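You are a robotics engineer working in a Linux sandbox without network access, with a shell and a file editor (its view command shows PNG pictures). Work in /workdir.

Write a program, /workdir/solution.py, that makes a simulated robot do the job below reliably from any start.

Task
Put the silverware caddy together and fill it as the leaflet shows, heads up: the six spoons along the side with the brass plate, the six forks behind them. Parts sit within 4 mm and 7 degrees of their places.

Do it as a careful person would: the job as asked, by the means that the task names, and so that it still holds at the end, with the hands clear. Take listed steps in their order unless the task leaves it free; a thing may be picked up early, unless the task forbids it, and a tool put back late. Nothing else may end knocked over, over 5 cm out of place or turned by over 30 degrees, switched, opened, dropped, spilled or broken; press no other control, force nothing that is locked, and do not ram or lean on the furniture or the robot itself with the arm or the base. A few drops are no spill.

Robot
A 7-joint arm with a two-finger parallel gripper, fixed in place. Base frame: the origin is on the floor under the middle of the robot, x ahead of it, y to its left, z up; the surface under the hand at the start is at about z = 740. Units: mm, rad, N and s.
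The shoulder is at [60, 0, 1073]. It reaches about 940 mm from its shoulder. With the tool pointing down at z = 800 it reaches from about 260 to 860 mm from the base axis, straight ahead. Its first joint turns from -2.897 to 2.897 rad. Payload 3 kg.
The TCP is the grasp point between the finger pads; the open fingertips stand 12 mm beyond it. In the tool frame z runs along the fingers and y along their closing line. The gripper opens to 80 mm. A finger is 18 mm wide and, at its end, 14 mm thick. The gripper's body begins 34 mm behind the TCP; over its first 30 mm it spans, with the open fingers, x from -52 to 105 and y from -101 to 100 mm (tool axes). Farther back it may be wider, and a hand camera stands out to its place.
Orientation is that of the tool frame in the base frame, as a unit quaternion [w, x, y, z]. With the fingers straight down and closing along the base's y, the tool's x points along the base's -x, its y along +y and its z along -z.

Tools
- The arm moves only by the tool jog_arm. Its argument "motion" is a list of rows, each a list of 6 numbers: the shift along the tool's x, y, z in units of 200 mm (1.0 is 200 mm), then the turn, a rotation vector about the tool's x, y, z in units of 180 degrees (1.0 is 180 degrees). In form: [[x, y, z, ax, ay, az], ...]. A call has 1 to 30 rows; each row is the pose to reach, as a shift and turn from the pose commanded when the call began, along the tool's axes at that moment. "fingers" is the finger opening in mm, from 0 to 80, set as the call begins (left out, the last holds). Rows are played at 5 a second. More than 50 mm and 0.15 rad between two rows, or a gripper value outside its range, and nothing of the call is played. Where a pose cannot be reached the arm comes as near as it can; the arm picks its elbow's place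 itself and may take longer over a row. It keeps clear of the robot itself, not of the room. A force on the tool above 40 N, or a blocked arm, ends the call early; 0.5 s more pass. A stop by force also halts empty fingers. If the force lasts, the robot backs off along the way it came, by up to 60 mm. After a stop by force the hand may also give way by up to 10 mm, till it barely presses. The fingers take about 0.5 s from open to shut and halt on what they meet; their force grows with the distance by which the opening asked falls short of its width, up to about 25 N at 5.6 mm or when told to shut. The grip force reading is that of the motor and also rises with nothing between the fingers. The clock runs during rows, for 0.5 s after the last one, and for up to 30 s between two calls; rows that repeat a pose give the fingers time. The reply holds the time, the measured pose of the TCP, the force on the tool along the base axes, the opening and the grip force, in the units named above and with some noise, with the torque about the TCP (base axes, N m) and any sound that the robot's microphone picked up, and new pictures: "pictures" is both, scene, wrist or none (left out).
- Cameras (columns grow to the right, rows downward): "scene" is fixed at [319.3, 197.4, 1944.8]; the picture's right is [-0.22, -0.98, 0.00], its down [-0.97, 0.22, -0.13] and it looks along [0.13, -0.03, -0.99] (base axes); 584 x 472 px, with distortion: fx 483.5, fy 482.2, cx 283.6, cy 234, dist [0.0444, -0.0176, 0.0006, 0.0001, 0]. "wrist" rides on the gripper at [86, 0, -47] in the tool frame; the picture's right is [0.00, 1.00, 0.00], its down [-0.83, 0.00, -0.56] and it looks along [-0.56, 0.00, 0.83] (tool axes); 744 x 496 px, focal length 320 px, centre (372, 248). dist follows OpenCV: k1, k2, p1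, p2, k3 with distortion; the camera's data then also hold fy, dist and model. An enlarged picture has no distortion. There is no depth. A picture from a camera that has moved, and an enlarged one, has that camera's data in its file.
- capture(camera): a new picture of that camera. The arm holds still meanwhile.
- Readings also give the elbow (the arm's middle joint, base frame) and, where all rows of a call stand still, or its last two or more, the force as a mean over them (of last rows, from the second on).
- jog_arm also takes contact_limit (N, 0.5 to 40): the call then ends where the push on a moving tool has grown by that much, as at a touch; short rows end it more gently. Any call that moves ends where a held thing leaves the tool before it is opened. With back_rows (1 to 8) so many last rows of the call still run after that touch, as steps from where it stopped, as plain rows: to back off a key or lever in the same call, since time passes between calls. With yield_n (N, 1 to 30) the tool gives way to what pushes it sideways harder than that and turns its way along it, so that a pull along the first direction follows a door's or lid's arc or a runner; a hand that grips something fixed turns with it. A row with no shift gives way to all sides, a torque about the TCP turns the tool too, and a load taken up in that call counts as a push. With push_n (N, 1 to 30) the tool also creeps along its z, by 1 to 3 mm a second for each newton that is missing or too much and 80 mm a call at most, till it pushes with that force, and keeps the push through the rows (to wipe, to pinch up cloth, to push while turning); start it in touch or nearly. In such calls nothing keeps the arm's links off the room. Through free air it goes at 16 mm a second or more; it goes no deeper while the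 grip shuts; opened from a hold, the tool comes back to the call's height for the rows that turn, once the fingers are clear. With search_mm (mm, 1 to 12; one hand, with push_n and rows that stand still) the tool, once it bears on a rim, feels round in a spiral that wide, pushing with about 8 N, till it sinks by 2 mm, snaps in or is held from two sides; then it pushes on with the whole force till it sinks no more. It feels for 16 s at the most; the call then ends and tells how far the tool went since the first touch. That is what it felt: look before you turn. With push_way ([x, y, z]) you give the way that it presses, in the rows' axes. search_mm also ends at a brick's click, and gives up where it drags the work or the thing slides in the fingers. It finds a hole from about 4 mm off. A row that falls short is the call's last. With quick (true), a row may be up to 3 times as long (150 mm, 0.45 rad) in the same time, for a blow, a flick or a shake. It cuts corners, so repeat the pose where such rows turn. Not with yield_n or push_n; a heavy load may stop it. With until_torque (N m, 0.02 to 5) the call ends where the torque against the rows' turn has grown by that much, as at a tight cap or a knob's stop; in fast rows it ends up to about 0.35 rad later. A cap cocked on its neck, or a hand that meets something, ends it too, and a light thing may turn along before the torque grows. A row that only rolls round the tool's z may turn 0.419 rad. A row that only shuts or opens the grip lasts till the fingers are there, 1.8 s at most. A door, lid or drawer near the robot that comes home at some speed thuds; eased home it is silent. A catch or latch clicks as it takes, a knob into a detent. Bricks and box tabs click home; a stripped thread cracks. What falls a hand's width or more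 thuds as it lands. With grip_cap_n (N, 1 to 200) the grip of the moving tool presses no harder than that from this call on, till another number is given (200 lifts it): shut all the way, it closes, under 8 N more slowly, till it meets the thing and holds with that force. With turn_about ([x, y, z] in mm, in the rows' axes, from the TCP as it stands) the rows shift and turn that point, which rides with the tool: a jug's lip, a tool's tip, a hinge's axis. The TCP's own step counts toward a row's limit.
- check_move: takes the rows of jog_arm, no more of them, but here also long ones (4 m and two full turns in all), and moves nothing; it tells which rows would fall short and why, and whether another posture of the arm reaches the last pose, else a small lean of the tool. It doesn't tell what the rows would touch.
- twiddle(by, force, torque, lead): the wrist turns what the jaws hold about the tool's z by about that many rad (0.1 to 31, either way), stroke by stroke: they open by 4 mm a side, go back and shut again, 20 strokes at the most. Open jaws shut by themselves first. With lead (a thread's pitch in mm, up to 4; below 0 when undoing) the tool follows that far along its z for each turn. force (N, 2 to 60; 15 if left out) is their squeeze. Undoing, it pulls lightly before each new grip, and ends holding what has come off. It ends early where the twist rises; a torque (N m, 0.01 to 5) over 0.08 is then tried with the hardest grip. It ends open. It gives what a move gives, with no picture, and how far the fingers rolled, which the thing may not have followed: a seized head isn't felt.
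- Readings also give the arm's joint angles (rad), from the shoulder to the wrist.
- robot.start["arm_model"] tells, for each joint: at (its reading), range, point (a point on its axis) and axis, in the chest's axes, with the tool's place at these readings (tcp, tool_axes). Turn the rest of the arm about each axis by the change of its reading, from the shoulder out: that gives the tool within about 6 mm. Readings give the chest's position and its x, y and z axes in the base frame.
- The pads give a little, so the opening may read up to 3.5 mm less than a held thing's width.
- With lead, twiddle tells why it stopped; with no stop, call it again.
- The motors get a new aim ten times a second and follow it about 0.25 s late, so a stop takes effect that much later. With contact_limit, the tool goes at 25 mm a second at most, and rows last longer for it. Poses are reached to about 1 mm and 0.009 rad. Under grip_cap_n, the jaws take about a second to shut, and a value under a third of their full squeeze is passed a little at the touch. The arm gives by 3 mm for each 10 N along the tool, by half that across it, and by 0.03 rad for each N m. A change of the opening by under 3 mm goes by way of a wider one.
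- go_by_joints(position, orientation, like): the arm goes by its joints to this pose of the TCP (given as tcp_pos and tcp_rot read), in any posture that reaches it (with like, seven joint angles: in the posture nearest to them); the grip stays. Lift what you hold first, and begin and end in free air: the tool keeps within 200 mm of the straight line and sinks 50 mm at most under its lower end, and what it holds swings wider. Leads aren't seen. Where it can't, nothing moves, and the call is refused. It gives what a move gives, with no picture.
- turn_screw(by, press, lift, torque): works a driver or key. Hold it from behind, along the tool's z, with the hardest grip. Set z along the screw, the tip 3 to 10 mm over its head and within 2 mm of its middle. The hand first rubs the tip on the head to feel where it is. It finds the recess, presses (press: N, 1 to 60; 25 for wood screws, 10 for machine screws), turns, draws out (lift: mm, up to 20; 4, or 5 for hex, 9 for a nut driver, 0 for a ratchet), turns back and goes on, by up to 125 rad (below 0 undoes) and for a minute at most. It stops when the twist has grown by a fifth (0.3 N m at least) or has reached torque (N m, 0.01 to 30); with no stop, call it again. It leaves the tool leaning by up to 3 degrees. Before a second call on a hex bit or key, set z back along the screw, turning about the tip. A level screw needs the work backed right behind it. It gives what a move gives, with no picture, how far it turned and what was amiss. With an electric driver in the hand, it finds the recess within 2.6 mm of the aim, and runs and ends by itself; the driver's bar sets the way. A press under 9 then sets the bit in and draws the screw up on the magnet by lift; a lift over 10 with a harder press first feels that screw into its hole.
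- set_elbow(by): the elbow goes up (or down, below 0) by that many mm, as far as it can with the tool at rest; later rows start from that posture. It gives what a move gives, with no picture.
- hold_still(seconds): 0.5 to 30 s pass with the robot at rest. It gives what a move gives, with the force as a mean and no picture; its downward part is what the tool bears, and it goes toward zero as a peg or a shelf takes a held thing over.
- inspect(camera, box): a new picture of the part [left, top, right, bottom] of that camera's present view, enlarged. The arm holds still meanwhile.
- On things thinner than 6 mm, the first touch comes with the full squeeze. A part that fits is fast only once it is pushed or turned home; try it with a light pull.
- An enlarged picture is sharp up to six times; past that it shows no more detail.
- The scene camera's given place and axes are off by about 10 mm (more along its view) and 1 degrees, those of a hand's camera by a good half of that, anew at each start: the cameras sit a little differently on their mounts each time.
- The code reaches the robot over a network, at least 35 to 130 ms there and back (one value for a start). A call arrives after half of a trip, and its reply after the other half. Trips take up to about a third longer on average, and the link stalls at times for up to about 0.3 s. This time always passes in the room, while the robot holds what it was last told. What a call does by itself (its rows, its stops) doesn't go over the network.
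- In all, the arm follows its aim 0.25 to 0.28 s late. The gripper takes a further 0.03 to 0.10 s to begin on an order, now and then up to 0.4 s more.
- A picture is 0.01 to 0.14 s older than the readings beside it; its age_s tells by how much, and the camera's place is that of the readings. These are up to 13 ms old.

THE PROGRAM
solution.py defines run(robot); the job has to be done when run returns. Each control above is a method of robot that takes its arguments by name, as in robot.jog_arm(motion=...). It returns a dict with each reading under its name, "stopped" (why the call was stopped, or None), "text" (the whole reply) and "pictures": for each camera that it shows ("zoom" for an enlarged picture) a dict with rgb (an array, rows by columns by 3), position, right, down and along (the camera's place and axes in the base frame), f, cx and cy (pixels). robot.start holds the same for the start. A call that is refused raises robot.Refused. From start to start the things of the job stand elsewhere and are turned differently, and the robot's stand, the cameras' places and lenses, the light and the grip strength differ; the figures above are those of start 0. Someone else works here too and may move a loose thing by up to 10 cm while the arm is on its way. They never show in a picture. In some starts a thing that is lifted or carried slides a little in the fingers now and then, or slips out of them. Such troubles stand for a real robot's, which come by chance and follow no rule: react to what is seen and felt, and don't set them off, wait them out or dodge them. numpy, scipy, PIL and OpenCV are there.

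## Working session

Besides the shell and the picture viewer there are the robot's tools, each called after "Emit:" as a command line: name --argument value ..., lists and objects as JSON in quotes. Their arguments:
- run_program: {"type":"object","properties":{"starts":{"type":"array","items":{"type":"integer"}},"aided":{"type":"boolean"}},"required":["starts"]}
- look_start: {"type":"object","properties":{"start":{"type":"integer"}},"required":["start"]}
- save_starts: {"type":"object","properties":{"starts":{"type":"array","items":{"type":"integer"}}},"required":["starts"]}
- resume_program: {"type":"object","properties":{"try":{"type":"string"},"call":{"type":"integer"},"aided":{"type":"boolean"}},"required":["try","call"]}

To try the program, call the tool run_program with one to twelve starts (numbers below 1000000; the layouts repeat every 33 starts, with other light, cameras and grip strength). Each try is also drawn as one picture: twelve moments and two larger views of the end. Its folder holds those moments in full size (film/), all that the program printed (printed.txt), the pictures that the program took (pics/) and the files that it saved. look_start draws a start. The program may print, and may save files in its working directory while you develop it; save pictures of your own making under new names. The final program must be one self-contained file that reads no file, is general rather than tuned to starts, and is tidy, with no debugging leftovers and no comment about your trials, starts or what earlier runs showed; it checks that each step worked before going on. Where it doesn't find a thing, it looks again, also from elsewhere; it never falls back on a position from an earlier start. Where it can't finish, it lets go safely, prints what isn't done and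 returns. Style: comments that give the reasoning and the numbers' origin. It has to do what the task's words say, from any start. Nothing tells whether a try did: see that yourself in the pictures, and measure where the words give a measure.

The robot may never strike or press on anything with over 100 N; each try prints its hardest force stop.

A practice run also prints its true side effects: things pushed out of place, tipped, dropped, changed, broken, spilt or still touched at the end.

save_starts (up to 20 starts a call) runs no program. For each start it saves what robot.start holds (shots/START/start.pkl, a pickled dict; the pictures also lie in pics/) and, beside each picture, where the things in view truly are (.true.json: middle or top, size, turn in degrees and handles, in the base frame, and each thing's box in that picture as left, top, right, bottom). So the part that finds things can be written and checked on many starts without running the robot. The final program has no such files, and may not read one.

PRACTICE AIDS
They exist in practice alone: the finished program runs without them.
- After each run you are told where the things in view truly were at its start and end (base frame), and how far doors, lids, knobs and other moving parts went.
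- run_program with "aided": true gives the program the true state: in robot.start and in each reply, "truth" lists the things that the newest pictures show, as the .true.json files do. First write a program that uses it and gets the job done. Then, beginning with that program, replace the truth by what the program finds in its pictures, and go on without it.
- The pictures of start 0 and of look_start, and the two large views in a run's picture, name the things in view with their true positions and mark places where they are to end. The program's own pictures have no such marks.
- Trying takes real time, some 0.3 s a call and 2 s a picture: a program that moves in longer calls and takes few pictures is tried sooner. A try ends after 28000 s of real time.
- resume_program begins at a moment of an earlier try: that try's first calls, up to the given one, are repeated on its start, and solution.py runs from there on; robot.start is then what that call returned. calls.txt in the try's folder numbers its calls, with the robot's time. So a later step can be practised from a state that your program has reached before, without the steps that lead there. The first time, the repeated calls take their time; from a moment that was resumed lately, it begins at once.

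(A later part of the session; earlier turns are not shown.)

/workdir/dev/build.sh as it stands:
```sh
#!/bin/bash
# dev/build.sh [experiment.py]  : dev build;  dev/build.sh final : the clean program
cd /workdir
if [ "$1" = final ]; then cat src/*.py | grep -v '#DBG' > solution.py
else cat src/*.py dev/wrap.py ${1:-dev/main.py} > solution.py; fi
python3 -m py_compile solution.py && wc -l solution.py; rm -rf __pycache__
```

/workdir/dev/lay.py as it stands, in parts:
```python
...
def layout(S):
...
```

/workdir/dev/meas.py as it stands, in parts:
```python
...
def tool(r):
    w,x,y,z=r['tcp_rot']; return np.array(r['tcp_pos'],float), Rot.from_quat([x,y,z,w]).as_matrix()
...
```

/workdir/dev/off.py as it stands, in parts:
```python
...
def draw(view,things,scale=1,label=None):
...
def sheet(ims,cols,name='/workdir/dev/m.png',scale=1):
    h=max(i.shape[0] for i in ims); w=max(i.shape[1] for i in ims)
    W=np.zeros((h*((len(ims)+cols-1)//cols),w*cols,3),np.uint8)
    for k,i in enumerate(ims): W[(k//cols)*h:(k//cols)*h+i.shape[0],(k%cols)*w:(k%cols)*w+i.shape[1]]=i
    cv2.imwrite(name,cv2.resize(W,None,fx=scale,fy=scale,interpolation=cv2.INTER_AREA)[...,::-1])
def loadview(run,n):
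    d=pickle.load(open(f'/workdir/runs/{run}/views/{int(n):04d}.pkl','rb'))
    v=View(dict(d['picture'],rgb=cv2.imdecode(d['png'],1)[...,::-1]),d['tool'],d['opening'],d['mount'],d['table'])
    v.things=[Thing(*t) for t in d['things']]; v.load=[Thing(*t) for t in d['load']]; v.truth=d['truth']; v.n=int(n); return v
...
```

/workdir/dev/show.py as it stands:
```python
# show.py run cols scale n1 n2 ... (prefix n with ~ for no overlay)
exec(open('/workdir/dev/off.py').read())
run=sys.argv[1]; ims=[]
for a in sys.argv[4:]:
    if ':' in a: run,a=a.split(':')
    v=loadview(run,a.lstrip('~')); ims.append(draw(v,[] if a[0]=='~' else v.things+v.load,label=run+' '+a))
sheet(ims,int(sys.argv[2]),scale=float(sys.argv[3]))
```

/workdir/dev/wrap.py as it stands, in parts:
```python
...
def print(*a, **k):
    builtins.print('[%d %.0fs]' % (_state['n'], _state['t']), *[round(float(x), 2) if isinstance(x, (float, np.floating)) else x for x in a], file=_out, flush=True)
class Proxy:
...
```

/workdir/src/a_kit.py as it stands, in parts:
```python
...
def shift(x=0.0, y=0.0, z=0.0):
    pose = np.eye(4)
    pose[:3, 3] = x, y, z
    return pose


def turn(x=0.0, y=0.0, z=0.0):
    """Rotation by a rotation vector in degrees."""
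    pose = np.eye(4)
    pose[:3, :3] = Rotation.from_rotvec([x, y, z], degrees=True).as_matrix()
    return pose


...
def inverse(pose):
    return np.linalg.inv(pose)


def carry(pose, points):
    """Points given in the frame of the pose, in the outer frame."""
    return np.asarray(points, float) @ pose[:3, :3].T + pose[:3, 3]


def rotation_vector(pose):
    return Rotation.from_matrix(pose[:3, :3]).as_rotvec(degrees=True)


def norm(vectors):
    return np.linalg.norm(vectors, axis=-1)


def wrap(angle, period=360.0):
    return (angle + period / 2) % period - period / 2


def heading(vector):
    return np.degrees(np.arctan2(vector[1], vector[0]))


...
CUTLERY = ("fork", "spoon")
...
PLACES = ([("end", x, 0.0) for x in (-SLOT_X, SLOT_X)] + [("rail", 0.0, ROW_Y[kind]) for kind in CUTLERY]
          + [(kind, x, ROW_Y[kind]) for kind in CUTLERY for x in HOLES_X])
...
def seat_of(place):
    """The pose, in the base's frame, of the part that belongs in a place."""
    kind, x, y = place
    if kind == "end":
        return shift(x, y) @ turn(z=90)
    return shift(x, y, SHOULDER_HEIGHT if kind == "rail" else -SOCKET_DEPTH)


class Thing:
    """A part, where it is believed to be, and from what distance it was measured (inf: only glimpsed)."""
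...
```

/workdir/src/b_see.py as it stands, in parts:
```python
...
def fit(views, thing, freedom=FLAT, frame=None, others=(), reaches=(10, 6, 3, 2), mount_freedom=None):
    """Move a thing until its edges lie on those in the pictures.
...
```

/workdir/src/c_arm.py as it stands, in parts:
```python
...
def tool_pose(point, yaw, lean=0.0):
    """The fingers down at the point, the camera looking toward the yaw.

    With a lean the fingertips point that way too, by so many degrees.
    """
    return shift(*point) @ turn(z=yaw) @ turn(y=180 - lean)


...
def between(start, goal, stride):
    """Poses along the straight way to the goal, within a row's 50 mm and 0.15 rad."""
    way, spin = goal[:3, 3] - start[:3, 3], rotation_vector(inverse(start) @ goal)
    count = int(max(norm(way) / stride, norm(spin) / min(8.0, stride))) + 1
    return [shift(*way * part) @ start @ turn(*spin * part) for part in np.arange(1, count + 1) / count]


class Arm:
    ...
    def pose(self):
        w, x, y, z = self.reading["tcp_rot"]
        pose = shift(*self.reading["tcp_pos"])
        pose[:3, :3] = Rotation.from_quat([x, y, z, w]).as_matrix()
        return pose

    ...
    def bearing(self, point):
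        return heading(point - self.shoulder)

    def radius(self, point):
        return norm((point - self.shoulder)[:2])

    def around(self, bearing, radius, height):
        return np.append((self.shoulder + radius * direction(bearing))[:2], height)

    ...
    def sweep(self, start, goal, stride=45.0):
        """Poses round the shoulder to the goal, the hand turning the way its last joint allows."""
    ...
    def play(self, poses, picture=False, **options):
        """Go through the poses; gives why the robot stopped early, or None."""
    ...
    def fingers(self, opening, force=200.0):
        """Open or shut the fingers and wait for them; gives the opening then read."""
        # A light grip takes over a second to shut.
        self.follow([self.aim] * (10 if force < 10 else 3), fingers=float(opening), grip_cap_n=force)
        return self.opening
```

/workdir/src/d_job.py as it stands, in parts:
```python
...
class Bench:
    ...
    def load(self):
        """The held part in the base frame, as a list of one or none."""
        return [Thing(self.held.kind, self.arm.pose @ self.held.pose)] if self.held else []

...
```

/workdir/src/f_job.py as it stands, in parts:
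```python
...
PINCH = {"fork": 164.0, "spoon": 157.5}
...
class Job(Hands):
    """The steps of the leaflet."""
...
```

```bash
cd /workdir; for s in 1 3; do echo == $s; cut -c1-260 runs/016_start$s/out.txt | grep -v '^  ' | tail -n +14; ls runs/016_start$s/views | tr '\n' ' ' | sed 's/.pkl//g'; done
```

```text
== 1
[34 104s] stop end [-0.3   0.29 -0.4 ] [0.0, -0.08, 0.05]
[37 109s] confirm ('end', 147.0, 0.0) 0.84 105 [-0.43 -0.06  0.  ]
[39 118s] == fork 200.0 13.03 -180.0 -1 -25
[44 143s] grasp fork 14.1 [ 0.49  0.72 -0.8 ]
[52 165s] [('fork', [373.0, 299.0, 769.0], 90.0, 90)] [372.77 299.27 769.16] -180.0
[67 186s] wait 200.0 [(174.9, 21.0, 36.8, False), (176.2, 21.0, 36.7, False), (177.4, 21.0, 37.1, False), (178.7, 21.0, 36.9, False), (179.9, 21.0, 37.1, False), (181.2, 21.0, 37.4, False), (182.4, 21.0, 36.8, False), (183.7, 21.0, 36.9, False), (185.0, 21.0, 
[68 187s] Traceback (most recent call last):
<run_path>.Trouble: no flip

0001 0002 0003 0004 0005 0006 0011 0012 0019 0024 0025 0031 0037 0038 0039 0050 0052 0057 0068 0071 == 3
[38 106s] stop end [-0.36  0.09 -0.4 ] [0.01, 0.03, -0.02]
[41 112s] confirm ('end', 147.0, 0.0) 0.74 101 [-0.32  0.17  0.  ]
[42 116s] == fork 200.0 0.51 135.0 1 25
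[47 140s] grasp fork 14.3 [ 0.15  0.21 -0.5 ]
[55 158s] [('fork', [454.0, 363.0, 769.0], 45.0, 90)] [454.28 362.45 769.34] 135.0
[61 169s] wait 200.0 [(168.6, 3.0, 34.8, False)] [0.8, -0.2, 3.3]
[63 171s] wait 200.0 [(170.7, 3.0, 35.3, False)] [1.0, -0.1, 2.7]
[68 179s] wait 3.0 [(179.2, 3.3, 5.3, False)] [0.0, 0.4, 0.0]
[70 184s] mid None 3.3
[72 186s] up None 3.3
[73 187s] [] [461.71 330.76 856.7 ]
[74 189s] wait 200.0 [(188.9, 2.8, 34.8, False)] [-0.3, -0.7, -1.0]
[75 194s] hold None 2.8
[76 195s] [] [461.87 330.79 875.9 ]
[80 200s] wait 3.0 [(199.5, 3.8, 6.3, False)] [1.2, -0.1, 0.0]
[82 205s] wait 200.0 [(205.1, 3.0, 35.1, False)] [-0.6, -0.7, -0.7]
[89 230s] == spoon 200.0 0.71 135.0 1 25
[93 252s] grasp spoon 14.0 [-0.86  0.39 -1.3 ]
[101 269s] [('spoon', [459.0, 362.0, 769.0], 45.0, 90)] [457.37 360.59 769.15] 135.0
[107 279s] wait 200.0 [(279.3, 6.1, 35.2, False)] [-0.3, -0.2, -0.2]
[109 281s] wait 200.0 [(281.4, 6.1, 35.5, False)] [-0.1, -0.8, 0.0]
[114 290s] wait 3.0 [(290.0, 7.3, 3.9, False)] [1.2, -0.1, 0.1]
[116 294s] mid None 7.1
[118 297s] up None 7.1
[119 298s] [] [459.6  331.45 853.99]
[120 300s] wait 200.0 [(299.7, 6.1, 35.2, False)] [0.3, -0.4, 0.0]
[121 305s] hold None 6.1
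[122 306s] [] [460.05 330.8  874.39]
[126 310s] wait 3.0 [(310.3, 7.2, 4.3, False)] [-0.4, 0.6, 0.2]
[128 316s] wait 200.0 [(316.0, 5.2, 35.5, False)] [1.1, -0.8, -0.3]
[135 344s] == fork 7.0 0.51 135.0 1 25
[139 367s] grasp fork 14.1 [ 1.29 -0.36 -0.11]
[147 386s] [('fork', [456.0, 363.0, 769.0], 45.0, 90)] [455.56 363.14 769.09] 135.0
[154 399s] wait 7.0 [(398.7, 3.4, 14.1, False)] [-0.9, 0.2, -0.4]
[156 401s] wait 200.0 [(400.8, 3.4, 13.8, False)] [-0.2, 0.1, -0.8]
[161 409s] wait 1.5 [(409.3, 3.4, 13.3, False)] [-0.1, -0.8, 0.5]
[163 414s] mid None 3.4
[165 416s] up None 3.4
[166 417s] [] [459.92 330.99 857.  ]
[167 419s] wait 200.0 [(419.0, 3.4, 13.3, False)] [0.1, 0.2, 0.2]
[168 425s] hold None 3.4
[169 426s] [] [459.72 329.49 877.  ]
[173 430s] wait 1.5 [(429.6, 3.4, 13.5, False)] [0.5, 0.3, -0.4]
[175 435s] wait 200.0 [(435.2, 3.4, 13.2, False)] [0.0, -0.3, -0.1]
[181 457s] == spoon 7.0 0.71 135.0 1 25
[185 482s] grasp spoon 14.0 [-0.11 -1.56  0.2 ]
[193 498s] [('spoon', [456.0, 361.0, 769.0], 45.0, 90)] [455.77 360.9  769.29] 135.0
[207 519s] wait 7.0 [(508.1, 31.3, 8.0, False), (509.3, 31.3, 8.2, False), (510.5, 31.3, 8.3, False), (511.8, 31.3, 8.3, False), (513.0, 31.3, 8.1, False), (514.2, 31.3, 8.2, False), (515.4, 31.3, 8.3, False), (516.6, 31.3, 8.1, False), (517.9, 31.1, 8.5, Fals
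[208 520s] Traceback (most recent call last):
<run_path>.Trouble: no flip

0001 0002 0003 0004 0005 0006 0011 0012 0018 0024 0025 0032 0041 0042 0053 0055 0060 0062 0065 0069 0071 0073 0076 0078 0087 0088 0089 0099 0101 0106 0108 0111 0115 0117 0119 0122 0124 0133 0134 0135 0145 0147 0153 0155 0158 0162 0164 0166 0169 0171 0180 0181 0191 0193 0197 0208 0211 
```

```bash
cd /workdir && python3 dev/show.py 016_start3 4 0.62 ~55 ~60 ~62 65 ~69 ~71 73 76 ~101 ~106 ~108 111 ~115 ~117 119 122 016_start1:~52 ~57 ~68 016_start3:~208; grep -E '^(14[7-9]|15[0-9]|16[0-1]) ' runs/016_start3/calls.log | cut -c1-260
```

```text
147 inspect 0 {'camera': 'wrist', 'box': [192, 45, 555, 287]} -> None None None F None T None w None None  {'2.05 times; it has an f, cx and cy of its own': ''}
148 jog_arm 9 {'fingers': 35.5, 'grip_cap_n': 200.0} -> 388.9 [421.5, 427.3, 814.5] [0.199, 0.903, -0.372, -0.083] F [0.0, -0.36, -0.41] T [-0.02, 0.03, 0.03] w 35.7 0.0  
149 jog_arm 3 {} -> 390.2 [415.7, 421.4, 799.1] [0.199, 0.903, -0.372, -0.083] F [-0.7, -0.3, -0.4] T [-0.01, 0.03, -0.01] w 35.7 0.2  
150 jog_arm 1 {} -> 391.0 [414.2, 422.3, 799.5] [0.199, 0.903, -0.372, -0.083] F [0.1, 0.4, -0.8] T [-0.01, 0.01, -0.02] w 35.7 0.1  
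151 jog_arm 1 {} -> 391.8 [414.3, 421.3, 798.0] [0.202, 0.9, -0.376, -0.082] F [0.1, 0.3, -0.4] T [0.02, 0.04, 0.02] w 35.7 0.0  
152 jog_arm 10 {'contact_limit': 3.0} -> 394.7 [406.1, 412.7, 773.9] [0.201, 0.901, -0.377, -0.081] F [0.8, 0.3, 0.5] T [0.0, -0.02, 0.0] w 35.7 0.0 stopped in row 10: the force on the tool changed by as much as was ask {'stopped in row 10': "the force on the 
153 jog_arm 1 {'pictures': 'wrist'} -> 395.6 [406.1, 412.7, 774.0] [0.202, 0.901, -0.376, -0.081] F [-0.14, -0.3, 0.89] T [0.01, -0.05, -0.04] w 35.7 0.1  
154 jog_arm 3 {'fingers': 0.0, 'grip_cap_n': 7.0} -> 398.7 [405.9, 412.8, 773.7] [0.2, 0.901, -0.376, -0.082] F [0.02, 0.03, -0.24] T [0.01, 0.01, -0.02] w 3.4 14.1  
155 jog_arm 1 {'pictures': 'wrist'} -> 399.5 [405.9, 412.8, 773.7] [0.2, 0.901, -0.376, -0.082] F [0.01, 0.04, -0.09] T [0.02, 0.04, 0.01] w 3.4 13.3  
156 jog_arm 3 {'fingers': 0.0, 'grip_cap_n': 200.0} -> 400.8 [405.9, 412.8, 773.7] [0.2, 0.901, -0.376, -0.082] F [-0.04, 0.03, -0.35] T [0.05, 0.0, 0.01] w 3.4 13.8  
157 jog_arm 3 {} -> 402.0 [406.5, 412.7, 799.1] [0.2, 0.901, -0.376, -0.082] F [-0.4, 0.3, -0.8] T [0.04, 0.0, -0.01] w 3.4 13.2  
158 jog_arm 1 {'pictures': 'wrist'} -> 402.8 [406.6, 412.7, 798.9] [0.2, 0.901, -0.376, -0.082] F [0.46, 0.04, -0.51] T [0.05, 0.01, 0.01] w 3.4 14.1  
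159 jog_arm 11 {} -> 405.9 [349.0, 443.4, 828.0] [-0.048, 0.917, -0.377, -0.119] F [0.05, 0.72, -0.07] T [-0.07, -0.02, 0.02] w 3.4 13.4  
160 jog_arm 3 {} -> 407.1 [348.9, 442.2, 814.0] [-0.051, 0.917, -0.377, -0.119] F [0.0, -0.5, 0.5] T [-0.13, -0.06, -0.03] w 3.4 13.5  
161 jog_arm 8 {'fingers': 0.0, 'grip_cap_n': 1.5} -> 409.3 [348.8, 442.3, 814.2] [-0.051, 0.917, -0.377, -0.12] F [-0.04, -0.14, 0.38] T [-0.04, -0.02, 0.02] w 3.4 13.3  
```

View /workdir/dev/m.png

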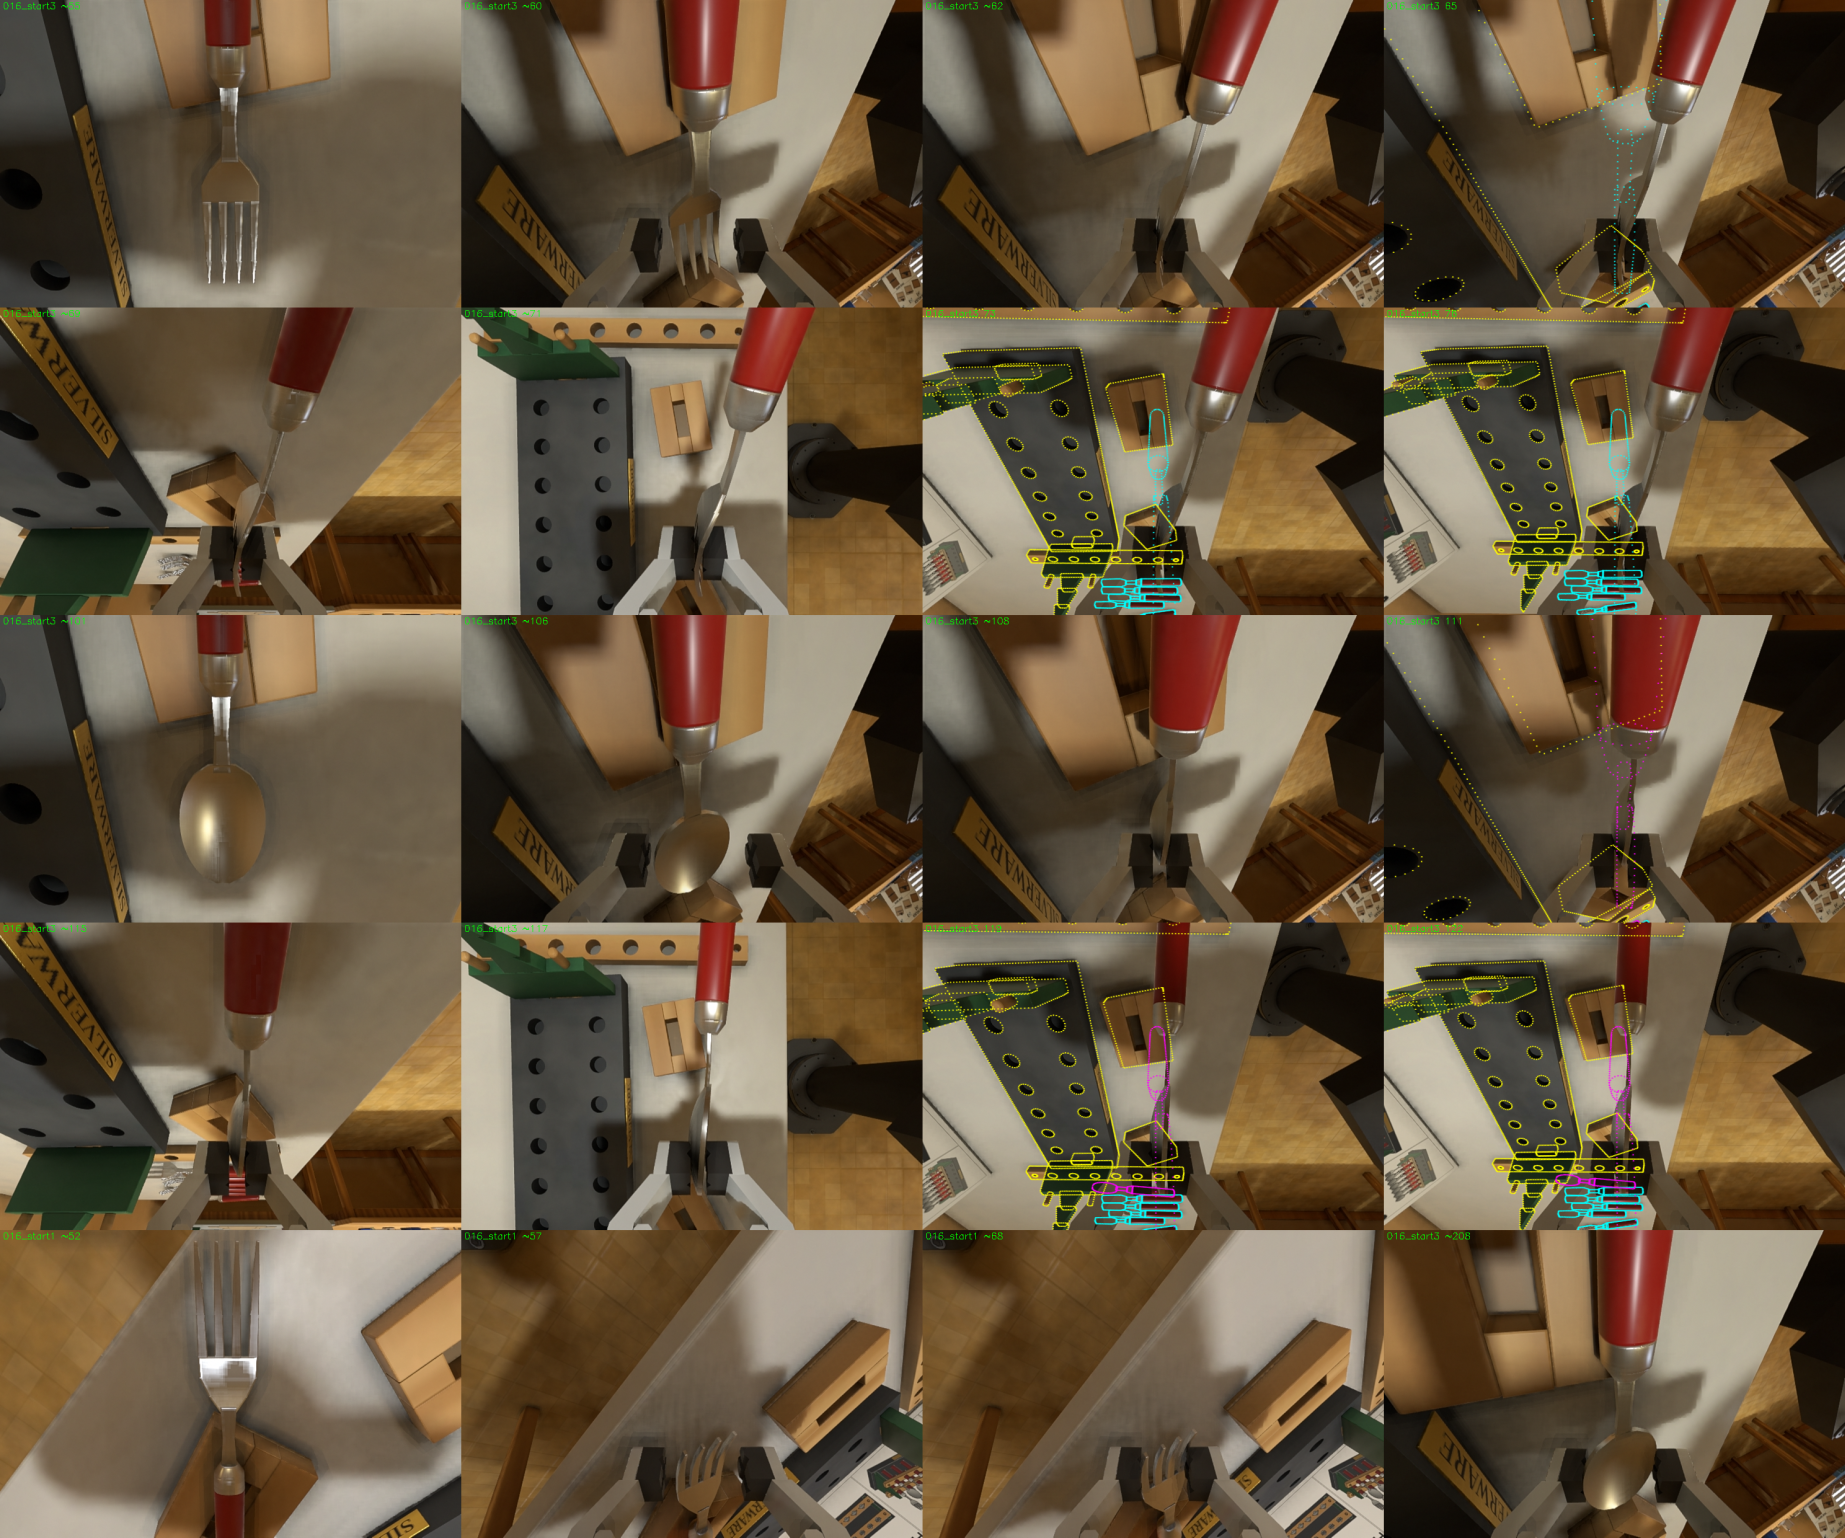

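```bash
cd /workdir && cat > dev/e8.py <<'EOF'
def run(robot):
    robot=Proxy(robot); b=Job(robot); arm=b.arm
    def P(r,z,sw,lean,bear=0): return tool_pose(arm.around(bear,r,z),bear+sw,lean)
    def go(tag,goal,straight=False):
        t=arm.reading['time']
        s=arm.play((between(arm.aim,goal,40) if straight else arm.sweep(arm.aim,goal))+[goal])
        m=inverse(goal)@arm.pose
        print(tag,s,'dt %.1f'%(arm.reading['time']-t),'miss',round(norm(m[:3,3]),1),round(norm(rotation_vector(m)),1),np.degrees(arm.reading['joint angles']).round(),arm.reading['elbow'])
    def check(tag,poses):
        steps=[inverse(arm.aim)@p for p in poses]
        r=robot.check_move(motion=[[*map(float, s[:3, 3] / 200), *map(float, rotation_vector(s) / 180)] for s in steps]); print(tag,r['text'][:400])
    go('a',P(500,1100,180,18))
    check('direct',[P(500,1100,180,-30),P(500,1100,180,-72),P(600,1000,180,-72)])
    go('b',P(480,1100,100,-45))
    go('c',P(480,1100,130,-72))
    go('d',P(500,1100,160,-72))
    go('e',P(500,1100,180,-72))
    go('f',P(500,1100,205,-72))
    for r in (500,560,640,720,800):
        for sw in (150,180,210):
            check('chk %d %d'%(r,sw),[P(r,1000,sw,-72),P(r,845,sw,-72)])
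    go('g',P(600,1060,205,-72))
    go('h',P(600,1060,160,-72))
    go('i',P(480,1100,100,-45))
    go('j',P(500,1100,180,18))
    g=P(520,1100,180,-72); x,y,z,w=Rotation.from_matrix(g[:3,:3]).as_quat(); t=arm.reading['time']
    arm.reading=robot.go_by_joints(position=g[:3,3].tolist(),orientation=[w,x,y,z]); arm.aim=arm.pose
    print('gbj',arm.reading['time']-t,np.degrees(arm.reading['joint angles']).round(),arm.reading['elbow'],arm.reading['text'][:300])
    go('k',P(600,1060,180,-72),True)
EOF
dev/build.sh dev/e8.py
```

```text
1527 solution.py
```

Emit:
run_program --starts '[1]' --aided true

```text
start 1: the program ran to its end; ended at 36 s after 28 calls; force stops 0; side effects: none; picture: runs/017_start1/film.png
truly, at the start (base frame, mm): slate caddy base middle [483.0, 418.0, 753.0], turned -45.0 degrees; pine tree end middle [307.0, 408.0, 813.0], turned -50.0 degrees; pine tree end middle [395.0, 299.0, 813.0], turned -28.0 degrees; caddy rail middle [295.0, 544.0, 746.0], turned 45.0 degrees; caddy rail middle [593.0, 251.0, 746.0], turned 45.0 degrees; bistro fork middle [227.0, 557.0, 747.0], turned -47.0 degrees; bistro fork middle [182.0, 582.0, 747.0], turned -45.0 degrees; bistro fork middle [155.0, 619.0, 747.0], turned -45.0 degrees; bistro fork middle [116.0, 640.0, 747.0], turned -46.0 degrees; bistro fork middle [85.0, 680.0, 747.0], turned -43.0 degrees; bistro fork middle [41.0, 758.0, 747.0], turned -41.0 degrees; bistro spoon middle [614.0, 201.0, 747.0], turned -45.0 degrees; bistro spoon middle [623.0, 138.0, 747.0], turned -43.0 degrees; bistro spoon middle [662.0, 108.0, 747.0], turned -45.0 degrees; bistro spoon middle [688.0, 64.0, 747.0], turned -46.0 degrees; bistro spoon middle [723.0, 39.0, 747.0], turned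 -43.0 degrees
truly, at the end (base frame, mm): slate caddy base middle [483.0, 418.0, 753.0], turned -45.0 degrees; pine tree end middle [307.0, 408.0, 813.0], turned -50.0 degrees; pine tree end middle [395.0, 299.0, 813.0], turned -28.0 degrees; caddy rail middle [295.0, 544.0, 746.0], turned 45.0 degrees; caddy rail middle [593.0, 251.0, 746.0], turned 45.0 degrees; bistro fork middle [227.0, 557.0, 747.0], turned -47.0 degrees; bistro fork middle [182.0, 582.0, 747.0], turned -45.0 degrees; bistro fork middle [155.0, 619.0, 747.0], turned -45.0 degrees; bistro fork middle [116.0, 640.0, 747.0], turned -46.0 degrees; bistro fork middle [85.0, 680.0, 747.0], turned -43.0 degrees; bistro fork middle [41.0, 758.0, 747.0], turned -41.0 degrees; bistro spoon middle [614.0, 201.0, 747.0], turned -45.0 degrees; bistro spoon middle [623.0, 138.0, 747.0], turned -43.0 degrees; bistro spoon middle [662.0, 108.0, 747.0], turned -45.0 degrees; bistro spoon middle [688.0, 64.0, 747.0], turned -46.0 degrees; bistro spoon middle [723.0, 39.0, 747.0], turned -43.0 degrees
```

```bash
cd /workdir && cut -c1-460 runs/017_start1/out.txt
```

```text
[1 6s] a None dt 5.8 miss 1.7 0.1 [  33.    2.  -33.  109.    1.   87. -181.] [152.5, 8.1, 1384.3]
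[2 6s] direct every row is in reach
[3 10s] b None dt 4.7 miss 0.5 0.3 [ 22. -11.  -6. 131. -49.  73. -63.] [82.8, 1.2, 1401.6]
[4 13s] c None dt 2.4 miss 0.4 0.2 [ 20. -19.  -3. 149. -91.  62. -54.] [42.5, -12.6, 1399.7]
[5 15s] d None dt 1.8 miss 0.6 0.4 [  17.  -23.  -14.  150. -130.   31.  -44.] [18.0, -32.0, 1394.7]
[6 16s] e None dt 1.5 miss 0.6 0.1 [  37.  -26.  -40.  146. -164.   19.  -31.] [25.7, -91.1, 1384.6]
[7 18s] f None dt 1.7 miss 1.2 0.3 [  71.  -55.  -79.  137. -163.    2.  -75.] [54.3, -261.1, 1266.8]
[8 18s] chk 500 150 every row is in reach
[9 18s] chk 500 180 would fall short: row 2 (row 2: joint 5 at its end (1 is at the shoulder); short by 150.0 mm and 0.0 rad; no clear posture reaches the last pose from here; it does with the tool turned by [0.087, 0.0, 0.244] rad about the base axes)
[10 18s] chk 500 210 every row is in reach
[11 18s] chk 560 150 every row is in reach
[12 18s] chk 560 180 would fall short: row 2 (row 2: joint 5 at its end (1 is at the shoulder); short by 142.0 mm and 0.0 rad; no clear posture reaches the last pose from here; it does with the tool turned by [0.087, 0.0, 0.244] rad about the base axes)
[13 18s] chk 560 210 every row is in reach
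[14 18s] chk 640 150 every row is in reach
[15 18s] chk 640 180 would fall short: row 2 (row 2: joint 5 at its end (1 is at the shoulder); short by 131.0 mm and 0.0 rad; no clear posture reaches the last pose from here; it does with the tool turned by [0.087, 0.0, 0.244] rad about the base axes)
[16 18s] chk 640 210 every row is in reach
[17 18s] chk 720 150 every row is in reach
[18 18s] chk 720 180 would fall short: row 2 (row 2: joint 5 at its end (1 is at the shoulder); short by 113.0 mm and 0.0 rad; no clear posture reaches the last pose from here; it does with the tool turned by [0.087, 0.0, 0.244] rad about the base axes)
[19 18s] chk 720 210 every row is in reach
[20 18s] chk 800 150 every row is in reach
[21 18s] chk 800 180 would fall short: row 2 (row 2: joint 5 at its end (1 is at the shoulder); short by 84.0 mm and 0.0 rad; no clear posture reaches the last pose from here; it does with the tool turned by [0.087, 0.0, 0.244] rad about the base axes)
[22 18s] chk 800 210 every row is in reach
[23 22s] g None dt 3.8 miss 1.3 0.3 [  92.  -64.  -95.  122. -153.    5.  -96.] [153.7, -284.9, 1202.1]
[24 24s] h None dt 2.0 miss 0.6 0.3 [  94.  -61.  -84.  140. -144.   68.  -77.] [165.0, -267.6, 1233.7]
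[25 27s] i None dt 3.1 miss 1.2 0.3 [108. -56. -69. 127. -82. 118. -47.] [206.0, -209.7, 1275.6]
[26 31s] j None dt 4.4 miss 1.3 0.1 [ 114.  -80.  -66.  103.  -60.  123. -131.] [255.9, -244.2, 1163.1]
[27 34s] gbj 3.3 [  69.  -54.  -72.  148. -145.   34.  -77.] [46.2, -249.9, 1282.6] time: 34.5
tcp_pos: [579.9, 0.2, 1099.9]
tcp_rot: [-0.001, 0.809, -0.002, 0.588]
contact_force: [0.5, 0.1, 0.7]
torque: [-0.01, 0.0, -0.01]
width: 79.6
grip_force: 0.0
joint angles: [1.201, -0.934, -1.253, 2.585, -2.536, 0.595, -1.346]
elbow: [46.2, -249.9, 1282.6]
chest position: [0.2, -0.1, 1073.1
[28 36s] k None dt 1.4 miss 1.1 0.4 [  89.  -53.  -88.  135. -153.   36.  -74.] [136.2, -251.3, 1267.6]
```

```bash
cd /workdir && cat > dev/t10.py <<'EOF'
exec(open('/workdir/dev/off.py').read())
ims=[]
for n in (65,158,111):
    v=loadview('016_start3',n); t0=v.load[0]; best=None
    c=shift(z=PINCH[t0.kind])
    for a in range(-20,21,2):
        t=Thing(t0.kind,t0.pose@c@turn(x=a)@inverse(c))
        s,cn=fit([v],t,(3,1,3,8,8,8),v.tool@shift(z=3),reaches=(20,10,6,4,3,2))
        if best is None or s>best[0]: best=(s,cn,t)
    s,cn,t=best; L=inverse(v.tool)@t.pose
    print(n,t.kind,s,cn,'axis',L[:3,2],'skew',np.degrees(np.arcsin(L[1,2])),'axis at pinch',carry(L,[0,0,PINCH[t.kind]]),v.fingers[0].corners[:,1].max())
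    ims.append(draw(v,[t]))
for n in (87,180):
    v=loadview('016_start3',n); im=draw(v,[]); ims.append(im)
sheet(ims,3,scale=0.85)
__name__='x'
exec(open('/workdir/dev/lay.py').read())
for S in range(12):
    j=layout(S); a=j.arm
    print(S,'R %.0f'%a.radius(j.base.middle),'yaw %.0f'%wrap(heading(j.base.pose[:3,1])-a.bearing(j.base.middle)),'far hole %.0f'%max(a.radius(carry(j.base.pose,seat_of(p)[:3,3])) for p in PLACES[4:]),'grip r',sorted(int(a.radius(carry(t.pose,[0,0,88]))) for t in j.loose if t.kind in CUTLERY), 'sh z %.0f'%a.shoulder[2],[(carry(inverse(j.base.pose),t.middle)[:2].round().tolist()) for t in j.loose if t.kind=='end'])
EOF
python3 dev/t10.py
```

```text
65 fork 0.56 25 axis [-0.98 -0.19 -0.1 ] skew -11.223043442995246 axis at pinch [0.28 0.41 2.88] -1.6
158 fork 0.34615384615384615 26 axis [-0.96 -0.2  -0.19] skew -11.364780643492093 axis at pinch [-0.28  0.01  4.16] -1.7
111 spoon 0.8636363636363636 22 axis [-0.99 -0.08  0.1 ] skew -4.415534766242065 axis at pinch [ 6.68 -1.42  5.44] -3.05
0 R 565 yaw -12 far hole 630 grip r [491, 511, 537, 545, 579, 608, 643, 677, 699, 730, 881] sh z 1073 [[-113.0, -146.0], [75.0, -150.0]]
1 R 595 yaw 0 far hole 639 grip r [575, 575, 585, 588, 607, 620, 627, 637, 660, 675, 753] sh z 1073 [[-117.0, -132.0], [22.0, -146.0]]
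2 R 732 yaw -3 far hole 779 grip r [636, 663, 664, 692, 702, 708, 709, 725, 737, 751, 803] sh z 1073 [[-48.0, -136.0], [82.0, -188.0]]
3 R 657 yaw -3 far hole 705 grip r [574, 596, 623, 638, 642, 659, 668, 689, 707, 770, 801] sh z 1073 [[-118.0, -127.0], [94.0, -124.0]]
4 R 675 yaw -1 far hole 719 grip r [592, 607, 618, 633, 649, 660, 667, 676, 687, 698, 807] sh z 1073 [[-129.0, -166.0], [105.0, -169.0]]
5 R 713 yaw -7 far hole 768 grip r [639, 663, 663, 676, 692, 702, 705, 708, 737, 751, 788] sh z 1073 [[-82.0, -138.0], [77.0, -142.0]]
6 R 631 yaw 18 far hole 704 grip r [510, 530, 556, 570, 598, 626, 656, 673, 706, 747, 833] sh z 1073 [[-132.0, -150.0], [-13.0, -209.0]]
7 R 688 yaw 0 far hole 731 grip r [639, 648, 663, 676, 692, 702, 708, 716, 737, 751, 817] sh z 1073 [[-109.0, -132.0], [101.0, -156.0]]
8 R 690 yaw -2 far hole 737 grip r [632, 637, 658, 676, 692, 702, 708, 716, 737, 773, 809] sh z 1073 [[-66.0, -179.0], [106.0, -135.0]]
9 R 616 yaw -13 far hole 681 grip r [527, 551, 580, 585, 597, 623, 627, 651, 657, 710, 818] sh z 1073 [[-85.0, -155.0], [118.0, -160.0]]
10 R 694 yaw -17 far hole 765 grip r [510, 530, 556, 570, 598, 612, 651, 684, 706, 747, 840] sh z 1073 [[-85.0, -179.0], [61.0, -221.0]]
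11 R 565 yaw -166 far hole 632 grip r [505, 529, 533, 549, 568, 580, 590, 606, 623, 626, 746] sh z 1073 [[139.0, 155.0], [-38.0, 168.0]]
```

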